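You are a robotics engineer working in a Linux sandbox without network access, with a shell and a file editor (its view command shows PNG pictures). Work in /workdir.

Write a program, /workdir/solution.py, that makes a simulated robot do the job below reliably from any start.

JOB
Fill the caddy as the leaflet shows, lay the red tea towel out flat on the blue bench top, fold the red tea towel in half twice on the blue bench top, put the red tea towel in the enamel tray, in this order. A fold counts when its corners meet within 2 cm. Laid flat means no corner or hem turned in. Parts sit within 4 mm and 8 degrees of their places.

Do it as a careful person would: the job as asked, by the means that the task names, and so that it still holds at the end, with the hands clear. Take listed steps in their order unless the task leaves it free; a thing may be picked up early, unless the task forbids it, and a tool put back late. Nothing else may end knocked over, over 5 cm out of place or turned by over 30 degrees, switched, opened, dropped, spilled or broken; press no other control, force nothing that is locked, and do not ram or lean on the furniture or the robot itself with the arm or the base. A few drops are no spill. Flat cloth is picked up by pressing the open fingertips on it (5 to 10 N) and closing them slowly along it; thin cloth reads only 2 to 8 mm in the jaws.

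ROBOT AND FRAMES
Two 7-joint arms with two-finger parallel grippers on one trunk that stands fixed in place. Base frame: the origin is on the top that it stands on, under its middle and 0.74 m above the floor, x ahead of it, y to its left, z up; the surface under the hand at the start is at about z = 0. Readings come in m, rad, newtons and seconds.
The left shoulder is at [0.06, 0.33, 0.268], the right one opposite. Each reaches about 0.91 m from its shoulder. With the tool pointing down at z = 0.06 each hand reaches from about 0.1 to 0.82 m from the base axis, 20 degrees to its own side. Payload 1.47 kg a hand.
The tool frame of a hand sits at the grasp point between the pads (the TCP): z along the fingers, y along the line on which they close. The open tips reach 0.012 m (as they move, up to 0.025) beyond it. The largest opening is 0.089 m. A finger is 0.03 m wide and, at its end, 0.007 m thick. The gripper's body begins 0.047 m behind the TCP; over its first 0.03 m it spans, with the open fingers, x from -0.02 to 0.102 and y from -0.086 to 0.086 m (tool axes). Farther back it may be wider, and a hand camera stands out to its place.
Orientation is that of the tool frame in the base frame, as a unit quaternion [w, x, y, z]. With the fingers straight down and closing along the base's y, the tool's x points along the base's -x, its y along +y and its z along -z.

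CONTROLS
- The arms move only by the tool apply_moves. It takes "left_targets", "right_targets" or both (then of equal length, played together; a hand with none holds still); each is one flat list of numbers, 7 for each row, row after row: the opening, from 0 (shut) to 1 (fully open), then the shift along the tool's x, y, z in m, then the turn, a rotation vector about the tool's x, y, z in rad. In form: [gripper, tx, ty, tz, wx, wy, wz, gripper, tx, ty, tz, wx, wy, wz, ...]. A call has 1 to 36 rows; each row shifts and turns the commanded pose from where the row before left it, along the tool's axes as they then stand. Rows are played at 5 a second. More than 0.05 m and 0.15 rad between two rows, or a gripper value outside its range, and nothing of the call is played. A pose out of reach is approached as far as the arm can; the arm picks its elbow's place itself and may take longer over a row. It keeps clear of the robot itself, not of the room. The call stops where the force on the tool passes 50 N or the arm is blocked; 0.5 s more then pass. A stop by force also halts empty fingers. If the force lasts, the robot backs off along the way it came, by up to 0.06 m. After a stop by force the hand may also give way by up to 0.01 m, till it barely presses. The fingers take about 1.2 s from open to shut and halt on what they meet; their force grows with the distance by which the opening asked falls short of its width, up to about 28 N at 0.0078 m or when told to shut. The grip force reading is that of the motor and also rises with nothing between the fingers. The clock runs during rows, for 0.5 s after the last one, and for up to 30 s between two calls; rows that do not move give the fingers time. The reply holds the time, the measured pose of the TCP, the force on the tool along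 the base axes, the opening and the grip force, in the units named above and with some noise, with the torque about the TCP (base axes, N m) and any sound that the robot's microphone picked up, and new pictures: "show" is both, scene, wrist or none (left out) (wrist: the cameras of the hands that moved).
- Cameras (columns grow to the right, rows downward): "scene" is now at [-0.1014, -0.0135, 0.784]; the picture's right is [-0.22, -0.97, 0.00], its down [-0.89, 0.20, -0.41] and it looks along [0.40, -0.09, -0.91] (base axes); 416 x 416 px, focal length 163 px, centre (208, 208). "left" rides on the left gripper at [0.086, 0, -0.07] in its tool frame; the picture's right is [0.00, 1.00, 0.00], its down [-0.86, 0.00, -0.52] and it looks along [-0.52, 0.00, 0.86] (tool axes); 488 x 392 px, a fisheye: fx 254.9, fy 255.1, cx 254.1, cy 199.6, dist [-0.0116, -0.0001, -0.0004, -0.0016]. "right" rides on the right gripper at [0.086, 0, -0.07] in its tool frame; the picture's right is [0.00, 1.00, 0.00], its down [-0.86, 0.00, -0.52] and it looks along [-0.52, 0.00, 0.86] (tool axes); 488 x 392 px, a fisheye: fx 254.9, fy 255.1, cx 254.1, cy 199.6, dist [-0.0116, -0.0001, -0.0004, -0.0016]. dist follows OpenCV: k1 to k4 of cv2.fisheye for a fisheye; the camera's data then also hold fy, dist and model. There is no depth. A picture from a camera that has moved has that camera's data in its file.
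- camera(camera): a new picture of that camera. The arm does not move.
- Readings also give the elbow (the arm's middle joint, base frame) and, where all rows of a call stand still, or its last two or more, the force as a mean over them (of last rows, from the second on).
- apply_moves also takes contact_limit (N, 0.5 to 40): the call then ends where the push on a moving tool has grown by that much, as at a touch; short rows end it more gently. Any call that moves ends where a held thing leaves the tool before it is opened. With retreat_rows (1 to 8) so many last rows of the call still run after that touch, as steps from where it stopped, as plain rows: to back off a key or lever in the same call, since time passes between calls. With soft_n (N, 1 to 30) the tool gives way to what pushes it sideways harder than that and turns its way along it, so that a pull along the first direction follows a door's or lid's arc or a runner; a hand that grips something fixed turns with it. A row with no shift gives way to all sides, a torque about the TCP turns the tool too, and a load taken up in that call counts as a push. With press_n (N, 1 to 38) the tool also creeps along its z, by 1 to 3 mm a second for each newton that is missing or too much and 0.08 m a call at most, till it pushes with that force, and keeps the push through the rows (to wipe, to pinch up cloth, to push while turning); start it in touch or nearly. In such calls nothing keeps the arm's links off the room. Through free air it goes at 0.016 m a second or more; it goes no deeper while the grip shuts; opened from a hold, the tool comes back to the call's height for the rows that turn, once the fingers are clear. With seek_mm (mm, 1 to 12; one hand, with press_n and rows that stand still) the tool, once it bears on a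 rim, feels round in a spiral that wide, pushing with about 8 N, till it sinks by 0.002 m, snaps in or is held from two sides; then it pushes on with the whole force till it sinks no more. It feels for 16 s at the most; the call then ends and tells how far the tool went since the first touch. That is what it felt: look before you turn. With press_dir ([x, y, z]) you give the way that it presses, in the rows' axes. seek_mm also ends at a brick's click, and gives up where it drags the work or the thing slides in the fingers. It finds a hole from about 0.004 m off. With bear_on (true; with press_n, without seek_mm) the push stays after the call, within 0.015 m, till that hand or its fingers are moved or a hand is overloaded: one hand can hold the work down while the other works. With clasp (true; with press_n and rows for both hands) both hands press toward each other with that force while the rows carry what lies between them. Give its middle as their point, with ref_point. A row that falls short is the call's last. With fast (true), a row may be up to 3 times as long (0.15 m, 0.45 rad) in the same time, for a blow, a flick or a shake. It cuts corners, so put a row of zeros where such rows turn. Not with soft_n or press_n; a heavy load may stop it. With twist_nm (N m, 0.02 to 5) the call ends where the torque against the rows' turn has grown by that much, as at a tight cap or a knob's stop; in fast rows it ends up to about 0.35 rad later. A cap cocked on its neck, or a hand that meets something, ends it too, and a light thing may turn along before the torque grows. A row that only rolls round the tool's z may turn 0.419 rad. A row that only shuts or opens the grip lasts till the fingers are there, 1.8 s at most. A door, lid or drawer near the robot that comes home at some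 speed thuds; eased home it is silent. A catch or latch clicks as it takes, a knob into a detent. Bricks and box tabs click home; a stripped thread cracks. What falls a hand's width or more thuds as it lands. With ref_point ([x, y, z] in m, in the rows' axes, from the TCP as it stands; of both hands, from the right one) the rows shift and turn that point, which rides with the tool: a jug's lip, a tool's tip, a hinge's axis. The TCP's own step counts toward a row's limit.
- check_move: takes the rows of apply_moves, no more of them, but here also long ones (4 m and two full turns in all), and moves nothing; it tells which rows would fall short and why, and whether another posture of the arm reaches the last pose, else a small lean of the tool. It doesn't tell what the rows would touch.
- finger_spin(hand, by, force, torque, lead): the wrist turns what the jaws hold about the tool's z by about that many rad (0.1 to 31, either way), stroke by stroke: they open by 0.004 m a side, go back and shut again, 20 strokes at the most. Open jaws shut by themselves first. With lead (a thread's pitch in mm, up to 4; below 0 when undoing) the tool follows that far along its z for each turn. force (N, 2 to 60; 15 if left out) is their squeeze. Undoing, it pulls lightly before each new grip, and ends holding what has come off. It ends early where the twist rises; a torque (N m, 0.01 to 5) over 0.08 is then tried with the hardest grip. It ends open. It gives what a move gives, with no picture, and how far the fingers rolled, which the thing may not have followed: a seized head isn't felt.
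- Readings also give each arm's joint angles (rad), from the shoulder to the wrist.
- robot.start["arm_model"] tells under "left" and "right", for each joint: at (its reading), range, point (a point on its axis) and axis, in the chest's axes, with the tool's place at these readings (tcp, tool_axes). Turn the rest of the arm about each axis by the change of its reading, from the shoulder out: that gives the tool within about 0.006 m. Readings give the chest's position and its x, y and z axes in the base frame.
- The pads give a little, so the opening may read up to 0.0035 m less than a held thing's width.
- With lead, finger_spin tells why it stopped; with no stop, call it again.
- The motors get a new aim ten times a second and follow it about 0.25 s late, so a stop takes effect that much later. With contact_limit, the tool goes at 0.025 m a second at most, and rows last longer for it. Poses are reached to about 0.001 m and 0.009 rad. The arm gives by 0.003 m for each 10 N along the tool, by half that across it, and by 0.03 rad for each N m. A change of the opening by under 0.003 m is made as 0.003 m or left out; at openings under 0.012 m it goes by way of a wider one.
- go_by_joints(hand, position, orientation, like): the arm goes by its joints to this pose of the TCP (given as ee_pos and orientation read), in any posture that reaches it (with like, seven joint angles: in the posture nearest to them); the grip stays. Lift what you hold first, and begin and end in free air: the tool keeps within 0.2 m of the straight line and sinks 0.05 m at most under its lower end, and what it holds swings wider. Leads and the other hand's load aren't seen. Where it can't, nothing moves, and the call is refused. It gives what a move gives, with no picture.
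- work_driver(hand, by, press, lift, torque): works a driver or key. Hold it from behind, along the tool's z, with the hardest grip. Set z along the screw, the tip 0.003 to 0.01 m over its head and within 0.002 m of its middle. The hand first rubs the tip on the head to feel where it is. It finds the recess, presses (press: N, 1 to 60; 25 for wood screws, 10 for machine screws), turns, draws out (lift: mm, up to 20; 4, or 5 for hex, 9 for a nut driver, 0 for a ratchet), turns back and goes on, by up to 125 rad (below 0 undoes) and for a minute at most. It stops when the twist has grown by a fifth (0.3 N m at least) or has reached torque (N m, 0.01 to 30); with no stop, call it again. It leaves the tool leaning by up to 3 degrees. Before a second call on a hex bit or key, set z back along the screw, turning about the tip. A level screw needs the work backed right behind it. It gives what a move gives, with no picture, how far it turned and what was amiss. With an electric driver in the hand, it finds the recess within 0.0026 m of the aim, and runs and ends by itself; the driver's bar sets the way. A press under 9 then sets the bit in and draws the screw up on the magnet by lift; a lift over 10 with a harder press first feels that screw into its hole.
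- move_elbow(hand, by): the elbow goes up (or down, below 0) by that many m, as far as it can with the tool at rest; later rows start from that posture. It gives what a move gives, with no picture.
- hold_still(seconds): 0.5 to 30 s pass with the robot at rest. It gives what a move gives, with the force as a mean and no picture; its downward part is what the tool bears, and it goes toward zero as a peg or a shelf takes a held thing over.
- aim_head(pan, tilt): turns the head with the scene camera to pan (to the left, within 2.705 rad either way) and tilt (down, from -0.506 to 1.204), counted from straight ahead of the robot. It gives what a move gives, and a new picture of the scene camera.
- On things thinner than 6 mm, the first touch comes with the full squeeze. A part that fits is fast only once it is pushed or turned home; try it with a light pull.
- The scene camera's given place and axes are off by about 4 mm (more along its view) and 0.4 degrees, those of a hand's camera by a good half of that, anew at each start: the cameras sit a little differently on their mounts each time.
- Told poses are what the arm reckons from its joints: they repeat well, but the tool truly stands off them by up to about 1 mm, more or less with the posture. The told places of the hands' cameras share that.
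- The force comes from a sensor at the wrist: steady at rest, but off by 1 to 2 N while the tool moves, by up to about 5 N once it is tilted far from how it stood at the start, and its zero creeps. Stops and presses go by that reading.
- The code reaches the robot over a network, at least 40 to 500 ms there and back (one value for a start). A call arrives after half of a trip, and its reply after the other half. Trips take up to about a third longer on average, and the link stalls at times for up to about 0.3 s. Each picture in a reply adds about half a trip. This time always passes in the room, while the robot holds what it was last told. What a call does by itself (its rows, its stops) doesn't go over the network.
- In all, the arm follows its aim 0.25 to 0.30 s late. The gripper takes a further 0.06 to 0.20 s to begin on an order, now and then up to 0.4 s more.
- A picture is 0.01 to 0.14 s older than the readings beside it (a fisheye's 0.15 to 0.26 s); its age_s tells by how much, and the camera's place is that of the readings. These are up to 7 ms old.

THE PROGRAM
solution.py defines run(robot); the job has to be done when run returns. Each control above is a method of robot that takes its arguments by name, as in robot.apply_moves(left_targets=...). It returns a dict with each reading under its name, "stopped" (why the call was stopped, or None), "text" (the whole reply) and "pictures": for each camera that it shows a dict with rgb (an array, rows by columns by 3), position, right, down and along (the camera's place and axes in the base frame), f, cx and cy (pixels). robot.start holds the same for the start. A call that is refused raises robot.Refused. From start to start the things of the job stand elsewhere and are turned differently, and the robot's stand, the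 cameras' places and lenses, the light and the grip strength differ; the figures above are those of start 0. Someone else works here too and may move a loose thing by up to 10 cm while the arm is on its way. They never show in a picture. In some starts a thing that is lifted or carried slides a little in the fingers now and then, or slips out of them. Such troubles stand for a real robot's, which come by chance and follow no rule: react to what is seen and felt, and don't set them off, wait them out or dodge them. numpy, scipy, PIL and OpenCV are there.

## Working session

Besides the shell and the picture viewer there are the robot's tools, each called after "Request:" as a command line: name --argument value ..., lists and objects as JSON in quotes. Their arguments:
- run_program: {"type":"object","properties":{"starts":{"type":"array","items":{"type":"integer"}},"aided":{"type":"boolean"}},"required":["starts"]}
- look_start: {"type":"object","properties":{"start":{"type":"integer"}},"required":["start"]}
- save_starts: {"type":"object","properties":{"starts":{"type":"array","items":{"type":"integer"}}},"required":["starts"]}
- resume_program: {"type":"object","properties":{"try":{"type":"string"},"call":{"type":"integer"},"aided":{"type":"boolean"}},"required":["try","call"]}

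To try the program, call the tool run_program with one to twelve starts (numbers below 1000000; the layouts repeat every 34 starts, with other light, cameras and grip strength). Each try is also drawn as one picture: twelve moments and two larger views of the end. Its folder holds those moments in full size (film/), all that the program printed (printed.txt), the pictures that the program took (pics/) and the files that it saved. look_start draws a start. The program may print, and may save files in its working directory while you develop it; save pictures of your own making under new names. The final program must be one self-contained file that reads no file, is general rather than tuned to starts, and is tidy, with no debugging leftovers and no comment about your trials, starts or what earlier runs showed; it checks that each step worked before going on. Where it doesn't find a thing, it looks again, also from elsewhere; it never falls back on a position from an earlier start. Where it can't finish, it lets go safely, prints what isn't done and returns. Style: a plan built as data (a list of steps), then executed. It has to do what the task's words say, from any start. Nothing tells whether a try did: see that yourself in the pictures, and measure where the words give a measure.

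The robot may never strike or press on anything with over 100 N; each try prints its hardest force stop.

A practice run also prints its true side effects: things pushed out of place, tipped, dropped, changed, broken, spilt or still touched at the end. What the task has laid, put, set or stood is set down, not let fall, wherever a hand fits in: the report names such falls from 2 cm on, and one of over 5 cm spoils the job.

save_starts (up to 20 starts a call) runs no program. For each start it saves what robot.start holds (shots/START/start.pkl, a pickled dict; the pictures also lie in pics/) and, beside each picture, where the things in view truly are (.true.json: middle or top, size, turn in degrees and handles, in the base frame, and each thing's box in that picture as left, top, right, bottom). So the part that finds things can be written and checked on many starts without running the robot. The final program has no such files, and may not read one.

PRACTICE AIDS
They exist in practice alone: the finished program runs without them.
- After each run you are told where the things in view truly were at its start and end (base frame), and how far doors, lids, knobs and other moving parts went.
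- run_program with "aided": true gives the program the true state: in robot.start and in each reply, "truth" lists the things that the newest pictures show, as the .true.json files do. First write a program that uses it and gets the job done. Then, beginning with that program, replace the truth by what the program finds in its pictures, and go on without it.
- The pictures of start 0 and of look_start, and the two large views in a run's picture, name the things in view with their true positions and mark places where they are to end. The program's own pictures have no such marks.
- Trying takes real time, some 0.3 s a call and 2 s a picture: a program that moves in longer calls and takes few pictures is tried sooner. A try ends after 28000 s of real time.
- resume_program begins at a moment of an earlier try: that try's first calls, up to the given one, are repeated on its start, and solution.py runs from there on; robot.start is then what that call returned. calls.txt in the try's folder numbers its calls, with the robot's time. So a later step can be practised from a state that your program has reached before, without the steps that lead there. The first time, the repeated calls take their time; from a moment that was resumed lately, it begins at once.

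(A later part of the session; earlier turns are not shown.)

View /tmp/o.png

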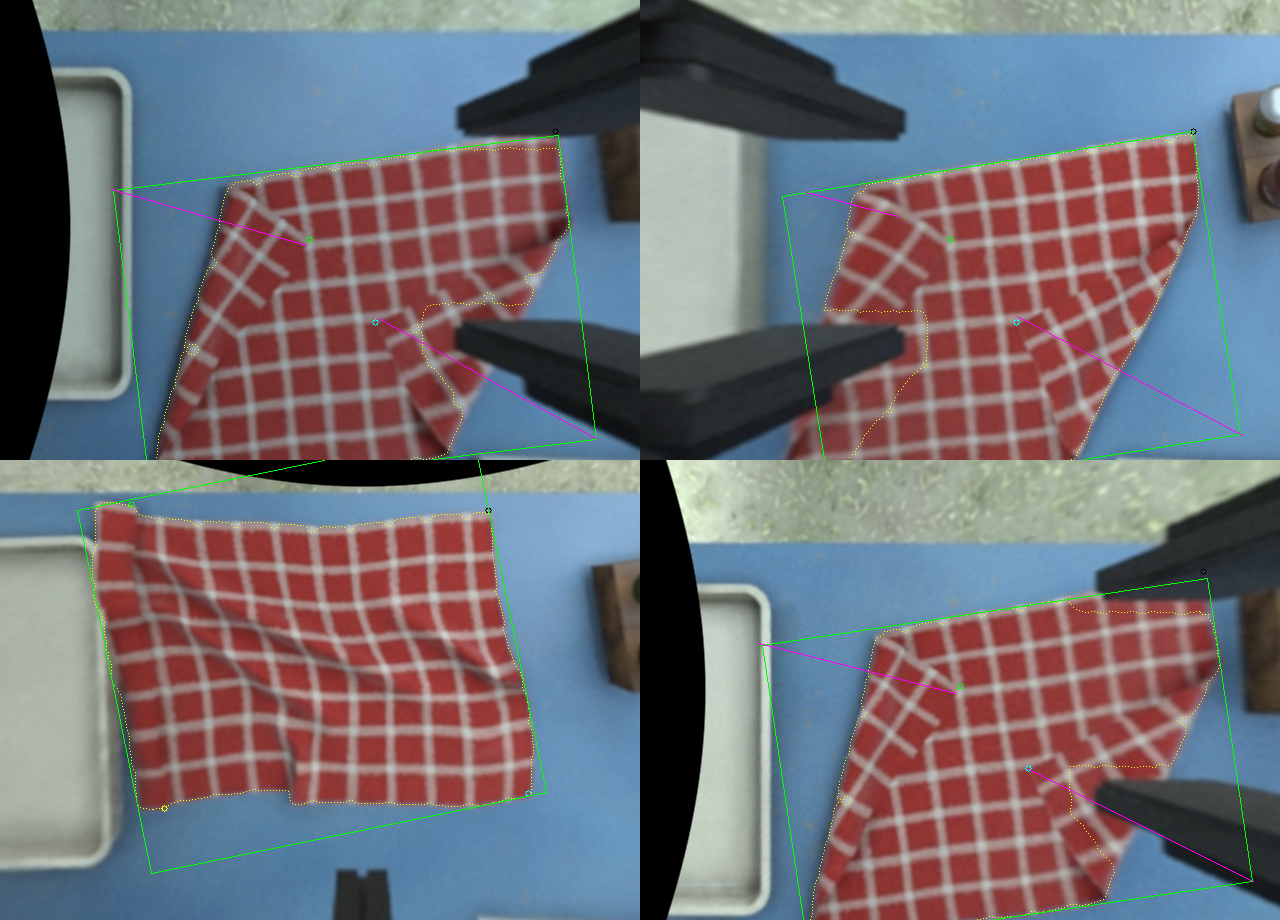

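```bash
cd /workdir && wc -l dev/src/*.py && cat dev/src/10_core.py
```

```text
  291 dev/src/10_core.py
  132 dev/src/20_view.py
  144 dev/src/30_caddy.py
  277 dev/src/35_fill.py
   93 dev/src/40_cloth.py
  326 dev/src/45_fold.py
   51 dev/src/90_main.py
    2 dev/src/98_known.py
   99 dev/src/99_debug.py
 1415 total
"""Fill the sauce caddy, lay the tea towel flat, fold it twice and put it in the enamel tray.

Lengths are in metres and angles in radians, in the robot's base frame.
"""
import re
from collections import namedtuple
from contextlib import suppress
from functools import partial

import cv2
import numpy as np
from scipy.optimize import least_squares
from scipy.spatial.distance import cdist
from scipy.spatial.transform import Rotation

rad = np.radians
LEFT, RIGHT = HANDS = ("left", "right")
OPEN = 0.089            # widest opening of the jaws
ELBOW_BACK = -0.075     # the elbows stay ahead of this x, clear of what stands behind the robot


class Failed(Exception):
    """A step cannot go on as planned."""


# ---------------------------------------------------------------- geometry

def vec(*values):
    return np.hstack(values).astype(float)


def length(v):
    return float(np.linalg.norm(v))


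def unit(v):
    return np.asarray(v, float) / length(v)


def heading(v):
    return float(np.arctan2(v[1], v[0]))


def ray(angle):
    return vec(np.cos(angle), np.sin(angle))


def turned(points, angle):
    c, s = np.cos(angle), np.sin(angle)
    return np.asarray(points, float) @ np.array([[c, s], [-s, c]])


def across(v):
    """The direction a quarter turn to the left of v."""
    return vec(-v[1], v[0])


def wrap(angle):
    return (angle + np.pi) % (2 * np.pi) - np.pi


def spin(rotvec):
    return Rotation.from_rotvec(rotvec).as_matrix()


def rotvec_of(matrix):
    return Rotation.from_matrix(matrix).as_rotvec()


def at_height(points, z):
    points = np.asarray(points, float)
    return np.concatenate([points, np.broadcast_to(z, points.shape[:-1])[..., None]], -1)


def down(yaw, lean=0.0, toward=None):
    """Tool axes with the fingers down and the camera toward yaw; the hand's top leans toward a direction."""
    c, s = np.cos(yaw), np.sin(yaw)
    toward = ray(yaw) if toward is None else toward
    return spin(lean * vec(across(toward), 0)) @ np.array([[c, s, 0], [s, -c, 0], [0, 0, -1.0]])


def yaw_of(axes):
    return heading(axes[:2, 0] + across(axes[:2, 1]))


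def lean_of(axes):
    """How far the hand's top leans toward its camera."""
    return -np.arcsin(axes[2, 0])


def tip_reach(width):
    """How far the fingertips stand beyond the TCP at this opening."""
    return 0.026 - 0.013 * (width / OPEN) ** 2.5


Pose = namedtuple("Pose", "point axes width", defaults=[None])


# ---------------------------------------------------------------- the robot

class Arm:
    """Kinematic model of one arm, to choose postures and to foresee where the links will go."""

    def __init__(self, start, hand):
        model, chest = start["arm_model"][hand], np.array(start["chest position"])
        self.zero, self.limits = np.array(model["at"]), np.array(model["range"])
        self.axes = np.array([unit(axis) for axis in model["axis"]])
        self.points = np.array(model["point"]) + chest
        self.tool = Pose(np.array(model["tcp"]) + chest, np.array(model["tool_axes"]).T)
        self.base = self.points[0, :2]
        self.sign = 1 if hand == RIGHT else -1

    def links(self, joints):
        """The tool's pose, and a point and the axis of each joint."""
        turns = spin(self.axes * (joints - self.zero)[:, None])
        frame, shift, points, axes = np.eye(3), np.zeros(3), [], []
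        for point, axis, turn in zip(self.points, self.axes, turns):
            points.append(frame @ point + shift)
            axes.append(frame @ axis)
            shift, frame = shift + frame @ (point - turn @ point), frame @ turn
        return Pose(frame @ self.tool.point + shift, frame @ self.tool.axes), np.array(points), np.array(axes)

    def solve(self, joints, pose, swing=None):
        """Joints for a pose, by least motion from the given ones; swing puts the elbow that far to the left."""
        side = vec(across(unit(pose.point[:2] - self.base)), 0)
        for _ in range(60):
            tool, points, axes = self.links(joints)
            error = vec(pose.point - tool.point, rotvec_of(pose.axes @ tool.axes.T))
            jacobian = np.vstack([np.cross(axes, tool.point - points).T, axes.T])
            if swing is not None:
                error = vec(error, np.clip(swing - (points[3] - points[1]) @ side, -0.02, 0.02))
                jacobian = np.vstack([jacobian, vec(np.cross(axes[:3], points[3] - points[:3]) @ side, 0, 0, 0, 0)])
            if np.abs(error).max() < 5e-4:
                return joints
            step = jacobian.T @ np.linalg.solve(jacobian @ jacobian.T + 1e-4 * np.eye(len(error)), error)
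            joints = joints + step * min(1, 0.25 / np.abs(step).max())
        return None

    def posture(self, pose, swing=0.0):
        """Joints for a pose with the elbow up, swung outward where it would stand too far back."""
        bearing = heading(pose.point[:2] - self.base)
        joints = vec(self.sign * bearing, 0.1, 0, 2.0, 0, 1.1, -self.sign * wrap(yaw_of(pose.axes) - bearing))
        for extra in np.arange(0, 0.13, 0.04):
            joints = self.solve(joints, pose, swing - np.sign(bearing) * extra)
            if joints is None or (np.abs(joints - self.limits.mean(1)) > np.ptp(self.limits, axis=1) / 2 - 0.05).any():
                return None
            if self.links(joints)[1][3, 0] > ELBOW_BACK + 0.02:
                return joints
        return None

    def best_swing(self, path):
        """The elbow's swing at a path's start that keeps it from going too far back on the way."""
        def least_x(swing):
            joints, least = self.posture(path[0], swing), ELBOW_BACK + 0.03
            for pose in path[1:]:
                joints = None if joints is None else self.solve(joints, pose)
                least = -1 if joints is None else min(least, self.links(joints)[1][3, 0])
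            return least
        return max((0.0, 0.04, -0.04, 0.08, -0.08), key=least_x)

    def balls(self, joints):
        """Centres and radii of balls that fill the arm and its hand."""
        tool, points, _ = self.links(joints)
        hand = tool.point + np.array([[0, 0, -0.27], [0, 0, -0.12], [0, -0.04, -0.07], [0, 0.04, -0.07],
                                      [0.03, 0, -0.12], [0.082, 0, -0.08]]) @ tool.axes.T
        rods = [(points[1], points[3], 0.055), (points[3], points[5], 0.05), (points[5], points[6], 0.05),
                (*hand[0:2], 0.05), (*hand[2:4], 0.035), (*hand[4:6], 0.028)]
        return (np.vstack([np.linspace(a, b, 9) for a, b, _ in rods]), np.repeat([r for _, _, r in rods], 9))


class Rig:
    """The robot's controls, in terms of poses in the base frame."""

    def __init__(self, robot):
        self.robot, self.reply = robot, robot.start
        self.arms = {hand: Arm(robot.start, hand) for hand in HANDS}
        self.width = {hand: 0.0 if self.read(hand, "finger_force") > 5 else min(OPEN, self.read(hand, "gripper_width"))
                      for hand in HANDS}
        self.mount = {hand: np.zeros(6) for hand in HANDS}

    def read(self, hand, what):
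        return self.reply[f"{hand}_{what}"]

    def pose(self, hand):
        w, x, y, z = self.read(hand, "orientation")
        return Pose(np.array(self.read(hand, "ee_pos")), Rotation.from_quat([x, y, z, w]).as_matrix(), self.width[hand])

    def look(self, hand):
        tool = self.pose(hand)._replace(width=self.read(hand, "gripper_width"))
        return View(self.robot.camera(camera=hand)["pictures"][hand], self.mount[hand], tool)

    def foresee(self, paths):
        """Refuse paths on which an elbow would go too far back or the arms would meet."""
        joints = {hand: np.array(self.read(hand, "joint angles")) for hand in HANDS}
        count = len(next(iter(paths.values())))
        room_now = None
        for index in [*range(0, count - 1, 2), count - 1]:
            for hand in paths:
                joints[hand] = self.arms[hand].solve(joints[hand], paths[hand][index])
                if joints[hand] is None:
                    raise Failed(f"a pose is out of the {hand} arm's reach")
            (a, ra), (b, rb) = (self.arms[hand].balls(joints[hand]) for hand in HANDS)
            room = (min(self.arms[hand].links(joints[hand])[1][3, 0] for hand in paths) - ELBOW_BACK,
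                    (np.linalg.norm(a[:, None] - b, axis=2) - ra[:, None] - rb).min())
            room_now = room_now or room
            if any(later < min(0, now - 0.003) for later, now in zip(room, room_now)):
                raise Failed("the arms have no room for a move")

    def play(self, paths, **options):
        """Play one row between each two poses of each hand's path. With contact_limit, tells if it touched."""
        self.foresee(paths)
        rows = {hand: [vec(b.width / OPEN, a.axes.T @ (b.point - a.point), rotvec_of(a.axes.T @ b.axes))
                       for a, b in zip(path, path[1:])] for hand, path in paths.items()}
        laden = any(map(self.holds, paths))
        for first in range(0, len(next(iter(rows.values()))), 36):
            targets = {f"{hand}_targets": vec(*rows[hand][first:first + 36]).tolist() for hand in rows}
            self.reply = self.robot.apply_moves(**targets, **options)
            self.width.update({hand: paths[hand][:first + 37][-1].width for hand in paths})
            stop = self.reply["stopped"]
            if stop and "left the tool" in stop and not laden:      # cloth that only clung to the fingers
                row = first + int(re.search(r"row (\d+)|$", stop)[1] or 1)
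                return self.move({hand: path[row:] for hand, path in paths.items()}, **options)
            if stop and ("left the tool" in stop or not {"contact_limit", "seek_mm"} & set(options)):
                raise Failed(stop)
            if stop:
                return True
            if "out of reach" in self.reply["text"] or "meet the other arm" in self.reply["text"]:
                raise Failed("a pose is out of reach")
        return False

    def move(self, goals, step=0.04, turn=0.14, rest=0, **options):
        """Take each hand through its poses in straight lines, after resting for some rows."""
        paths = {hand: [self.pose(hand)] * (1 + rest) for hand in goals}
        for poses in zip(*goals.values()):
            legs = [(paths[hand], paths[hand][-1], pose, rotvec_of(pose.axes @ paths[hand][-1].axes.T))
                    for hand, pose in zip(goals, poses)]
            count = max(1, *(int(np.ceil(max(length(b.point - a.point) / step, length(w) / turn)))
                             for _, a, b, w in legs))
            for path, a, b, w in legs:
                width = a.width if b.width is None else b.width
                path += [Pose(a.point + (b.point - a.point) * t, spin(w * t) @ a.axes, width)
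                         for t in np.arange(1, count + 1) / count]
        return self.play(paths, **options)

    def shift(self, hands, offset, width=None, **options):
        poses = {hand: self.pose(hand) for hand in hands}
        return self.move({hand: [Pose(p.point + offset, p.axes, width)] for hand, p in poses.items()}, **options)

    def rise(self, hands, z, **options):
        """Move hands straight up or down to a height."""
        poses = {hand: self.pose(hand) for hand in hands}
        return self.move({hand: [Pose(vec(p.point[:2], z), p.axes)] for hand, p in poses.items()}, **options)

    def swing(self, hand, goal, **options):
        """Go straight to a pose, turning the hand the way round that its wrist allows."""
        start, base = self.pose(hand), self.arms[hand].base
        bearings = [heading(p.point[:2] - base) for p in (start, goal)]
        yaws = [yaw_of(p.axes) for p in (start, goal)]
        turn = wrap(yaws[1] - bearings[1]) - wrap(yaws[0] - bearings[0]) + wrap(bearings[1] - bearings[0])
        half = Pose((start.point + goal.point) / 2, spin([0, 0, turn / 2]) @ start.axes, goal.width)
        return self.move({hand: [half, goal] if abs(turn) > 2 else [goal]}, **options)

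    def travel(self, hand, goal, swing=0.0):
        """Take an empty hand through free air to a pose, with the arm in a known posture."""
        floor = max(0.12, min(goal.point[2], 0.2))
        if self.pose(hand).point[2] < floor - 0.01:
            self.rise([hand], floor)
        joints = self.arms[hand].posture(goal, swing)
        if joints is None:
            raise Failed(f"a pose is out of the {hand} arm's reach")
        x, y, z, w = Rotation.from_matrix(goal.axes).as_quat()
        try:
            self.reply = self.robot.go_by_joints(hand=hand, position=goal.point.tolist(),
                                                 orientation=[w, x, y, z], like=joints.tolist())
        except self.robot.Refused:
            self.swing(hand, Pose(goal.point, goal.axes))
        if self.reply["stopped"]:
            raise Failed(self.reply["stopped"])

    def holds(self, hand):
        return self.width[hand] == 0 and self.read(hand, "finger_force") > 5 and self.read(hand, "gripper_width") > 0.001

    def let_go(self, hands):
        """Lower whatever the hands hold till it rests, open them and lift them clear."""
        holding = [hand for hand in hands if self.holds(hand)]
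        if holding:
            self.rise(holding, 0.028, step=0.01, contact_limit=3)
        for hand in hands:
            self.shift([hand], 0, width=min(self.read(hand, "gripper_width") + 0.02, OPEN))
            point = self.pose(hand).point
            self.rise([hand], max(point[2], 0.2 if length(point[:2] - self.arms[hand].base) > 0.3 or point[1] < -0.5 else 0.09))
```

```bash
cd /workdir && cat dev/src/45_fold.py
```

```text
# ---------------------------------------------------------------- working the towel

CAMERA = vec(0.086, 0, -0.07)       # where a hand's camera rides, in the tool frame
PARKED = Pose(vec(0.33, 0.5, 0.2), down(0))
INWARD = {LEFT: rad(-90), RIGHT: rad(90)}
STRIP_SIZE = TOWEL_SIZE * (0.5, 1)
OVERHANG = 0.012        # how far an edge is slid over the bench's, for a finger to pass under it
SPREAD = dict(width=0.085, force=5, step=0.011)     # open fingertips slide folded layers as one
FLAT, FOLDED_ONCE, FOLDED_TWICE = ((0.22, 0.3), (0.42, 0.55)), ((0.145, 0.43), (0.185, 0.5)), ((0.145, 0.21), (0.205, 0.26))


def by_tip(tip, axes, width=None):
    """The pose that puts the middle between the fingertips at a point."""
    return Pose(tip - tip_reach(width or 0) * axes[:, 2], axes, width)


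def by_finger(tip, axes, width, side):
    """The pose that puts the tip of the finger on one side at a point."""
    return by_tip(tip - axes[:, 1] * np.sign(axes[:2, 1] @ side) * max(width, 0.004) / 2, axes, width)


class Folding:
    """Lays the towel flat, folds it and puts it in the tray. It is always measured with the right hand's camera."""

    def __init__(self, rig, filling):
        self.rig, self.filling = rig, filling
        self.tray = self.edge = self.cloth = None

    # -- looking

    def park(self):
        if length(self.rig.pose(LEFT).point - PARKED.point) > 0.01:
            self.rig.travel(LEFT, PARKED)

    def look(self, point, height, yaw=0.0):
        """A view from a height with a point in its middle, and the left hand out of the way."""
        self.park()
        self.lift(RIGHT, vec(point, 0.2))
        self.rig.travel(RIGHT, Pose(vec(point + 0.26 * height * ray(yaw), height) - down(yaw) @ CAMERA, down(yaw)))
        return self.rig.look(RIGHT)

    def lift(self, hand, point):
        """Take a low right hand to a point, rising only there: close to its base, its elbow would go too far back."""
        here = self.rig.pose(hand)
        if hand == RIGHT and here.point[2] < 0.11:
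            self.rig.move({hand: [Pose(vec(point[:2], z), here.axes) for z in (0.09, point[2])]})

    def see_tray(self):
        self.tray = find_tray([self.look(vec(0.38, 0.05), 0.4, rad(90))])
        self.tray = find_tray([self.look(self.tray.centre, 0.3, rad(90))])
        log("TRAY", error_tray(self.tray))

    def see(self, centre, height=0.38, yaw=0.0):
        """Measure the towel, from further places while a part of it is out of sight."""
        views = [self.look(centre, height, yaw)]
        self.cloth = Cloth(views)
        for side in (1, -1):
            if not self.cloth.whole:
                views.append(self.look(vec(0.4, centre[1] + 0.1 * side), 0.38, side * rad(90)))
                self.cloth = Cloth(views)
        note(self.cloth)
        return self.cloth

    def berth(self, wish, margin):
        """The box nearest to a wished one that keeps a margin from all other things, or as much of it as can be."""
        balls = self.filling.obstacles()
        things = np.vstack([balls[balls[:, 2] < 0.02], at_height(at_height(self.tray.sides(), 0), 0).reshape(-1, 4),
                            *(vec(arm.base, 0, 0.055) for arm in self.rig.arms.values())])
        shifts = grid(np.arange(-0.02, 0.001, 0.004), np.arange(-0.06, 0.061, 0.001)).reshape(-1, 2)
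        rooms = (wish.outside(things[:, :2] - shifts[:, None]) - things[:, 3]).min(1)
        best = np.argmax(4 * np.minimum(rooms, margin) - np.linalg.norm(shifts, axis=1))
        log("BERTH", wish.centre + shifts[best], "room %.3f" % rooms[best])
        return wish._replace(centre=wish.centre + shifts[best])

    # -- what the hands do

    def fingertips(self, paths, width=0.0):
        """Paths of (point, yaw) as poses just over the cloth; a hand leans over its fingers' flat side to reach far."""
        poses = {}
        for hand, path in paths.items():
            home, side = self.rig.arms[hand].base - path[0][0], across(ray(path[0][1]))
            lean = np.clip((length(home) - 0.68) / 0.15, 0, 0.35)
            poses[hand] = [by_tip(vec(point, 0.008), down(yaw, lean, side * np.sign(side @ home)), width) for point, yaw in path]
        return poses

    def come_down(self, paths):
        """Bring hands from above to the starts of their paths, with the arms posed to follow these."""
        for hand in sorted(paths, reverse=True):
            first, last = paths[hand][0], paths[hand][-1]
            way = [Pose(vec(first.point[:2], 0.12), first.axes), *paths[hand], raised(last, 0.03)]
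            self.lift(hand, way[0].point)
            self.rig.travel(hand, way[0], self.rig.arms[hand].best_swing(way))
        self.rig.move({hand: [raised(path[0], 0.02), path[0]] for hand, path in paths.items()}, step=0.03)
        return paths

    def draw(self, paths, force=4, step=0.006):
        """Press the fingertips on the cloth and draw it along."""
        self.rig.move({hand: path[1:] for hand, path in paths.items()}, step=step, turn=0.06, rest=5, press_n=force)
        self.rig.rise(paths, 0.06)

    def slide(self, boxes, holds, width=0.0, **options):
        """Draw the whole towel from box to box; holds gives each hand's (point, yaw) in the box's frame."""
        paths = {hand: [(box.at(point), box.angle + yaw) for box in boxes] for hand, (point, yaw) in holds.items()}
        self.draw(self.come_down(self.fingertips(paths, width)), **options)

    def pinch(self, edges, outward, reach, width, lean):
        """Grip the cloth by its edge: one finger stays on it, the other pushes the edge up against that one."""
        widths = [width] * 5 + [*np.linspace(width, 0.016, int((width - 0.016) / 0.004) + 2), 0, 0, 0]
        paths = {hand: [by_tip(vec(point + (max(w, 0.003) / 2 - reach) * outward, 0.008), down(yaw, lean, outward))._replace(width=w)
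                        for w in widths] for hand, (point, yaw) in edges.items()}
        self.rig.play(self.come_down(paths), press_n=8)
        self.check_grip(edges)

    def scoop(self, point, ahead):
        """Pass a finger of the right hand under an edge that hangs over the bench's, turn it up and shut the jaws."""
        rig, yaw = self.rig, heading(across(ahead))

        def under(out, z, width=0.075):
            return by_finger(vec(point + out * ahead, z), down(yaw, rad(30), ahead), width, ahead)

        inmost = max(-0.011, self.edge + 0.001 - point[0])
        rig.travel(RIGHT, Pose(vec(point, 0.15), down(yaw)))
        rig.move({RIGHT: [under(0.015, 0.03), under(0.015, -0.03), under(inmost, -0.03)]}, step=0.02)
        rig.move({RIGHT: [under(inmost, -0.012), under(inmost - 0.005, -0.002), under(-0.023, 0.008)]}, step=0.005)
        rig.play({RIGHT: [under(-0.023, 0.008, width) for width in (*np.linspace(0.075, 0.014, 8), 0, 0)]})
        self.check_grip([RIGHT])

    def check_grip(self, hands):
        log("GRIP", [self.rig.read(hand, "gripper_width") for hand in hands])
        if not all(map(self.rig.holds, hands)):
            raise Failed("the towel is not in the jaws")

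    def station(self, hand, ahead, point, z, lean=0):
        """Fingertips at a place, with the hand's top leaning ahead by some degrees, as far as the arm's reach allows."""
        limits = (vec(0.235, 0.725) - length(point - self.rig.arms[hand].base)) / 0.3
        return by_tip(vec(point, z), down(heading(ahead) + INWARD[hand], np.clip(rad(lean), *limits), ahead), 0.0)

    def carry(self, ahead, ways, step=0.02):
        """Take held edges through stations, and feel that they are still held."""
        self.rig.move({hand: [self.station(hand, ahead, *station) for station in way] for hand, way in ways.items()},
                      step=step, turn=0.1)
        self.check_grip(ways)

    def corner_below(self, hand, expected, outward):
        """Where a corner of the lower layer lies, seen past the edge that the hand holds."""
        corner = Cloth([self.rig.look(hand)]).outermost(outward)
        log("BELOW", hand, expected, corner); note()
        return corner if length(corner - expected) < 0.05 else expected

    def unhand(self, hands, outward, width):
        """Open the jaws slowly, following the edge as it drops, and lift the hands off."""
        poses = {hand: self.rig.pose(hand) for hand in hands}
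        self.rig.play({hand: [Pose(pose.point + vec(outward * w / 4, 0), pose.axes, w)
                              for w in (0, 0, *np.linspace(0.013, width, 4), width)] for hand, pose in poses.items()})
        self.rig.shift(hands, 0.04 * UP, step=0.014)

    def pat(self, spots, ahead):
        """Smooth down edges that stand up, coming from ahead of them."""
        way = ((0.032, 0.05), (0.032, 0.016), (0.01, 0.005))
        self.rig.move({hand: [self.station(hand, ahead, point + out * ahead, z) for out, z in way]
                       for hand, point in spots.items()}, step=0.012)
        self.rig.shift(spots, 0, rest=3, press_n=6)
        self.rig.rise(spots, 0.06)

    def check_size(self, bounds, trouble):
        """Fail unless the sides of the towel's box, the shorter one first, are within bounds."""
        size = np.sort(self.cloth.box.size)
        if (size < bounds[0]).any() or (size > bounds[1]).any():
            raise Failed(f"{trouble}: it covers {size[0]:.3f} by {size[1]:.3f} m")

    # -- laying it flat

    def open_flap(self, flap):
        """Draw a turned-in corner out, across the nearer side first, while the other hand pins the cloth behind it."""
        rig, box, (depth, corner, outward) = self.rig, self.cloth.box, flap
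        local = turned(outward, -box.angle)
        insets = np.array([(0.045, 0.008), (0.02, 0.012)])[:, ::1 if abs(local[1]) > abs(local[0]) else -1]
        way = [corner - (2 * depth - 0.031) * outward, *(corner - turned(insets * np.sign(local), box.angle))]
        pin = box.nearest(corner - max(0.39, 2 * depth + 0.15) * outward, inset=0.04)
        yaw = heading(across(outward) * np.sign(-outward[1]))
        hand, other = (LEFT, RIGHT) if outward[1] > 0 else (RIGHT, LEFT)
        log("FLAP depth %.3f" % depth, way[0], outward)
        paths = self.come_down(self.fingertips({hand: [(point, yaw) for point in way], other: [(pin, yaw)]}))
        rig.shift([other], 0, rest=4, press_n=8, bear_on=True)
        self.draw({hand: paths[hand]}, step=0.012)
        rig.rise([other], 0.08)

    def square_up(self, goal, corners):
        """Draw two opposite corners to their places."""
        inward = goal.corners(0.03) - goal.corners()
        paths = {hand: [(points[corner] + inward[corner], goal.angle + INWARD[hand]) for points in (self.cloth.corners, goal.corners())]
                 for hand, corner in zip(HANDS, corners)}
        self.draw(self.come_down(self.fingertips(paths)))

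    def lay_flat(self):
        """Slide the towel to a free place, open its turned-in corners and draw it square."""
        self.see_tray()
        y = self.tray.centre[1] - 0.22
        self.edge = find_bench_edge([self.look(vec(0.53, y), 0.25, rad(90))], y)
        log("EDGE %.4f" % self.edge)
        goal = self.berth(Box(vec(self.edge - 0.186, self.tray.centre[1] - 0.35), 0.0, TOWEL_SIZE), 0.012)
        squared = False
        for attempt in range(12):
            cloth = self.see(goal.centre)
            self.check_size(FLAT, "the towel cannot be opened")
            box = cloth.box._replace(size=TOWEL_SIZE)
            flaps = [flap for flap in map(cloth.flap, (NEAR_RIGHT, NEAR_LEFT, FAR_RIGHT, FAR_LEFT))
                     if flap.depth > (0.026 if squared else 0.045)]
            errors = np.linalg.norm(cloth.corners - goal.corners(), axis=1)
            log("FLAPS", np.array([cloth.flap(k).depth for k in range(4)]), errors, "dent %.4f" % -cloth.box.outside(cloth.outline).min())
            squared = False
            if np.linalg.norm(box.corners() - goal.corners(), axis=1).max() > (0.05 if attempt else 0.008):
                self.slide([box, goal], {LEFT: ((-0.105, 0.11), rad(-25)), RIGHT: ((0.105, -0.165), rad(-25))})
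            elif flaps:
                for flap in flaps:
                    self.open_flap(flap)
            elif errors.max() > 0.011:
                self.square_up(goal, (FAR_LEFT, NEAR_RIGHT) if errors.argmax() % 2 == 0 else (NEAR_LEFT, FAR_RIGHT))
                squared = True
            else:
                return
        raise Failed("the towel does not lie flat")

    # -- folding it

    def fold_lengthwise(self):
        """Carry the two far corners over to the near ones."""
        box, corners = self.cloth.box, self.cloth.corners
        ahead = ray(box.angle)
        inward = {hand: ray(box.angle + INWARD[hand]) for hand in HANDS}
        far = {LEFT: corners[FAR_LEFT], RIGHT: corners[FAR_RIGHT]}
        near = {LEFT: corners[NEAR_LEFT], RIGHT: corners[NEAR_RIGHT]}

        def arc(hands, *stations):
            ends = {hand: np.array([far[hand] - 0.033 * ahead, near[hand] + 0.031 * ahead]) + 0.015 * inward[hand] for hand in hands}
            self.carry(ahead, {hand: [((1 - share, share) @ ends[hand], z, -10 * share) for share, z in stations] for hand in hands})

        self.pinch({hand: (far[hand] + 0.015 * inward[hand], heading(inward[hand])) for hand in HANDS}, ahead, 0.033, 0.045, rad(1.5))
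        try:
            arc(HANDS, (0, 0.022), (0.07, 0.042), (0.24, 0.072), (0.43, 0.1), (0.52, 0.1), (0.73, 0.056))
        except Failed:
            if any(map(self.rig.holds, HANDS)):
                arc(list(filter(self.rig.holds, HANDS)), (0.45, 0.09), (0.15, 0.06), (0, 0.02))
            raise
        near = {hand: self.corner_below(hand, near[hand], -ahead - 0.6 * inward[hand]) for hand in HANDS}
        arc(HANDS, (0.95, 0.012), (1, 0.012))
        self.unhand(HANDS, -ahead, 0.06)
        self.pat({hand: near[hand] + 0.015 * inward[hand] for hand in HANDS}, ahead)
        self.see(box.centre)
        self.check_size(FOLDED_ONCE, "the towel is not folded in half")

    def hang_over_edge(self, centre=None):
        """See that the folded towel's far end hangs a little over the bench's edge; slide it till it does."""
        for _ in range(3):
            cloth = self.see(self.cloth.box.centre if centre is None else centre, 0.32, rad(90))
            box, out = cloth.box, cloth.corners[[FAR_LEFT, FAR_RIGHT], 0] - self.edge - OVERHANG
            log("OUT", out)
            if -0.006 < out.min() and out.max() < 0.02:
                return
            if self.tray.outside(cloth.outline).min() < 0:
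                break
            self.slide([box, Box(box.centre - (out.mean() - 0.003, 0), 0.0, box.size)],
                       {RIGHT: ((box.size[0] / 2 - 0.12, 0), INWARD[RIGHT])}, **SPREAD)
        raise Failed("the towel's end does not hang over the bench's edge")

    def turn_strip(self):
        """Turn the folded strip a quarter turn, so that one end hangs a little over the bench's far edge."""
        box = self.cloth.box
        end = vec(self.edge + OVERHANG + 0.003 - TOWEL_SIZE[1] / 2, self.tray.centre[1] - 0.22)
        way = [self.berth(Box(box.centre + (end - box.centre) * share, rad(angle), STRIP_SIZE), 0.012)
               for angle, share in ((10, 0), (20, 0), (45, (0.1, 0.1)), (70, (0.6, 0.55)))]
        self.slide([box, *way, Box(end, rad(90), STRIP_SIZE)],
                   {LEFT: ((0, 0.15), INWARD[LEFT]), RIGHT: ((0, -0.15), INWARD[RIGHT])}, **SPREAD)
        self.hang_over_edge(end)

    def fold_across(self):
        """Scoop up the end that hangs over the edge, as one turns a page, and carry it over to the other end."""
        box, corners = self.cloth.box, self.cloth.corners
        ahead, left = ray(box.angle), across(ray(box.angle))

        def arc(corner, *stations):
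            self.carry(ahead, {RIGHT: [(corner + out * ahead + (0.052 + aside) * left, z, lean) for out, aside, z, lean in stations]})

        self.check_size(FOLDED_ONCE, "the first fold has not held")
        self.scoop(corners[FAR_RIGHT] + 0.052 * left + 0.002 * ahead, ahead)
        pull = 0.718 - corners[FAR_RIGHT, 0]
        arc(corners[FAR_RIGHT], (-0.015, 0, 0.023, 30), (0.022, 0, 0.04, 15), (pull, 0, 0.075, 0))
        near = corners[NEAR_RIGHT] + (pull + 0.045) * ahead - 0.015 * left
        arc(near, (0.31, 0, 0.13, 0), (0.22, 0.025, 0.15, 0), (0.145, 0.035, 0.11, -10))
        near = self.corner_below(RIGHT, near, -ahead - left)
        arc(near, (0.075, 0.035, 0.052, -20), (0.04, 0.014, 0.025, -20), (0.025, 0, 0.016, -20), (0.02, 0, 0.016, -20))
        self.unhand([RIGHT], -ahead, 0.05)
        self.see(near + 0.115 * ahead + 0.08 * left, 0.28, rad(90))
        self.check_size(FOLDED_TWICE, "the towel is not folded twice")

    # -- into the tray

    def turn_stack(self):
        """Turn the folded towel half round, so that its four hems hang a little over the bench's far edge."""
        box = self.cloth.box
        middle = vec(self.edge - 0.19, self.tray.centre[1] - 0.28)
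        end = vec(self.edge + OVERHANG + 0.004 - box.size[0] / 2, middle[1])
        way = [Box(centre, angle, box.size) for centre, angle in ((middle, box.angle), (middle, rad(90)), (middle, rad(180)), (end, rad(180)))]
        self.slide([box, *way], {RIGHT: ((0, 0), rad(-90))}, **SPREAD)
        self.hang_over_edge(end)

    def put_in_tray(self):
        """Scoop up all four hems, lift the towel and lay it out along the tray's floor."""
        box = self.cloth.box
        self.check_size(FOLDED_TWICE, "the second fold has not held")
        self.see_tray()
        ahead, side = ray(box.angle), box.size[1] / 2 - 0.07
        start = box.at((box.size[0] / 2, side))
        self.scoop(start, ahead)
        self.carry(ahead, {RIGHT: [(start - back * ahead, z, lean) for back, z, lean in (
            (0.02, 0.03, 30), (0.045, 0.11, 15), (0.11, 0.2, 0), (0.18, 0.27, 0))]})
        self.carry(ray(self.tray.angle), {RIGHT: [(self.tray.at((x, side)), z, lean) for x, z, lean in (
            (-0.13, 0.27, 0), (-0.115, 0.215, 0), (-0.05, 0.17, 5), (0.03, 0.1, 15), (0.075, 0.045, 25), (0.088, 0.022, 25))]}, step=0.016)
        self.unhand([RIGHT], ray(self.tray.angle), 0.04)
        self.see(self.tray.centre, 0.3, rad(90))
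        log("RIM %.4f" % self.tray.outside(self.cloth.outline).max())
        self.check_size(FOLDED_TWICE, "the towel has not stayed folded")
        if self.tray.outside(self.cloth.outline).max() > 0.005:
            raise Failed("the towel hangs over the tray's rim")
```

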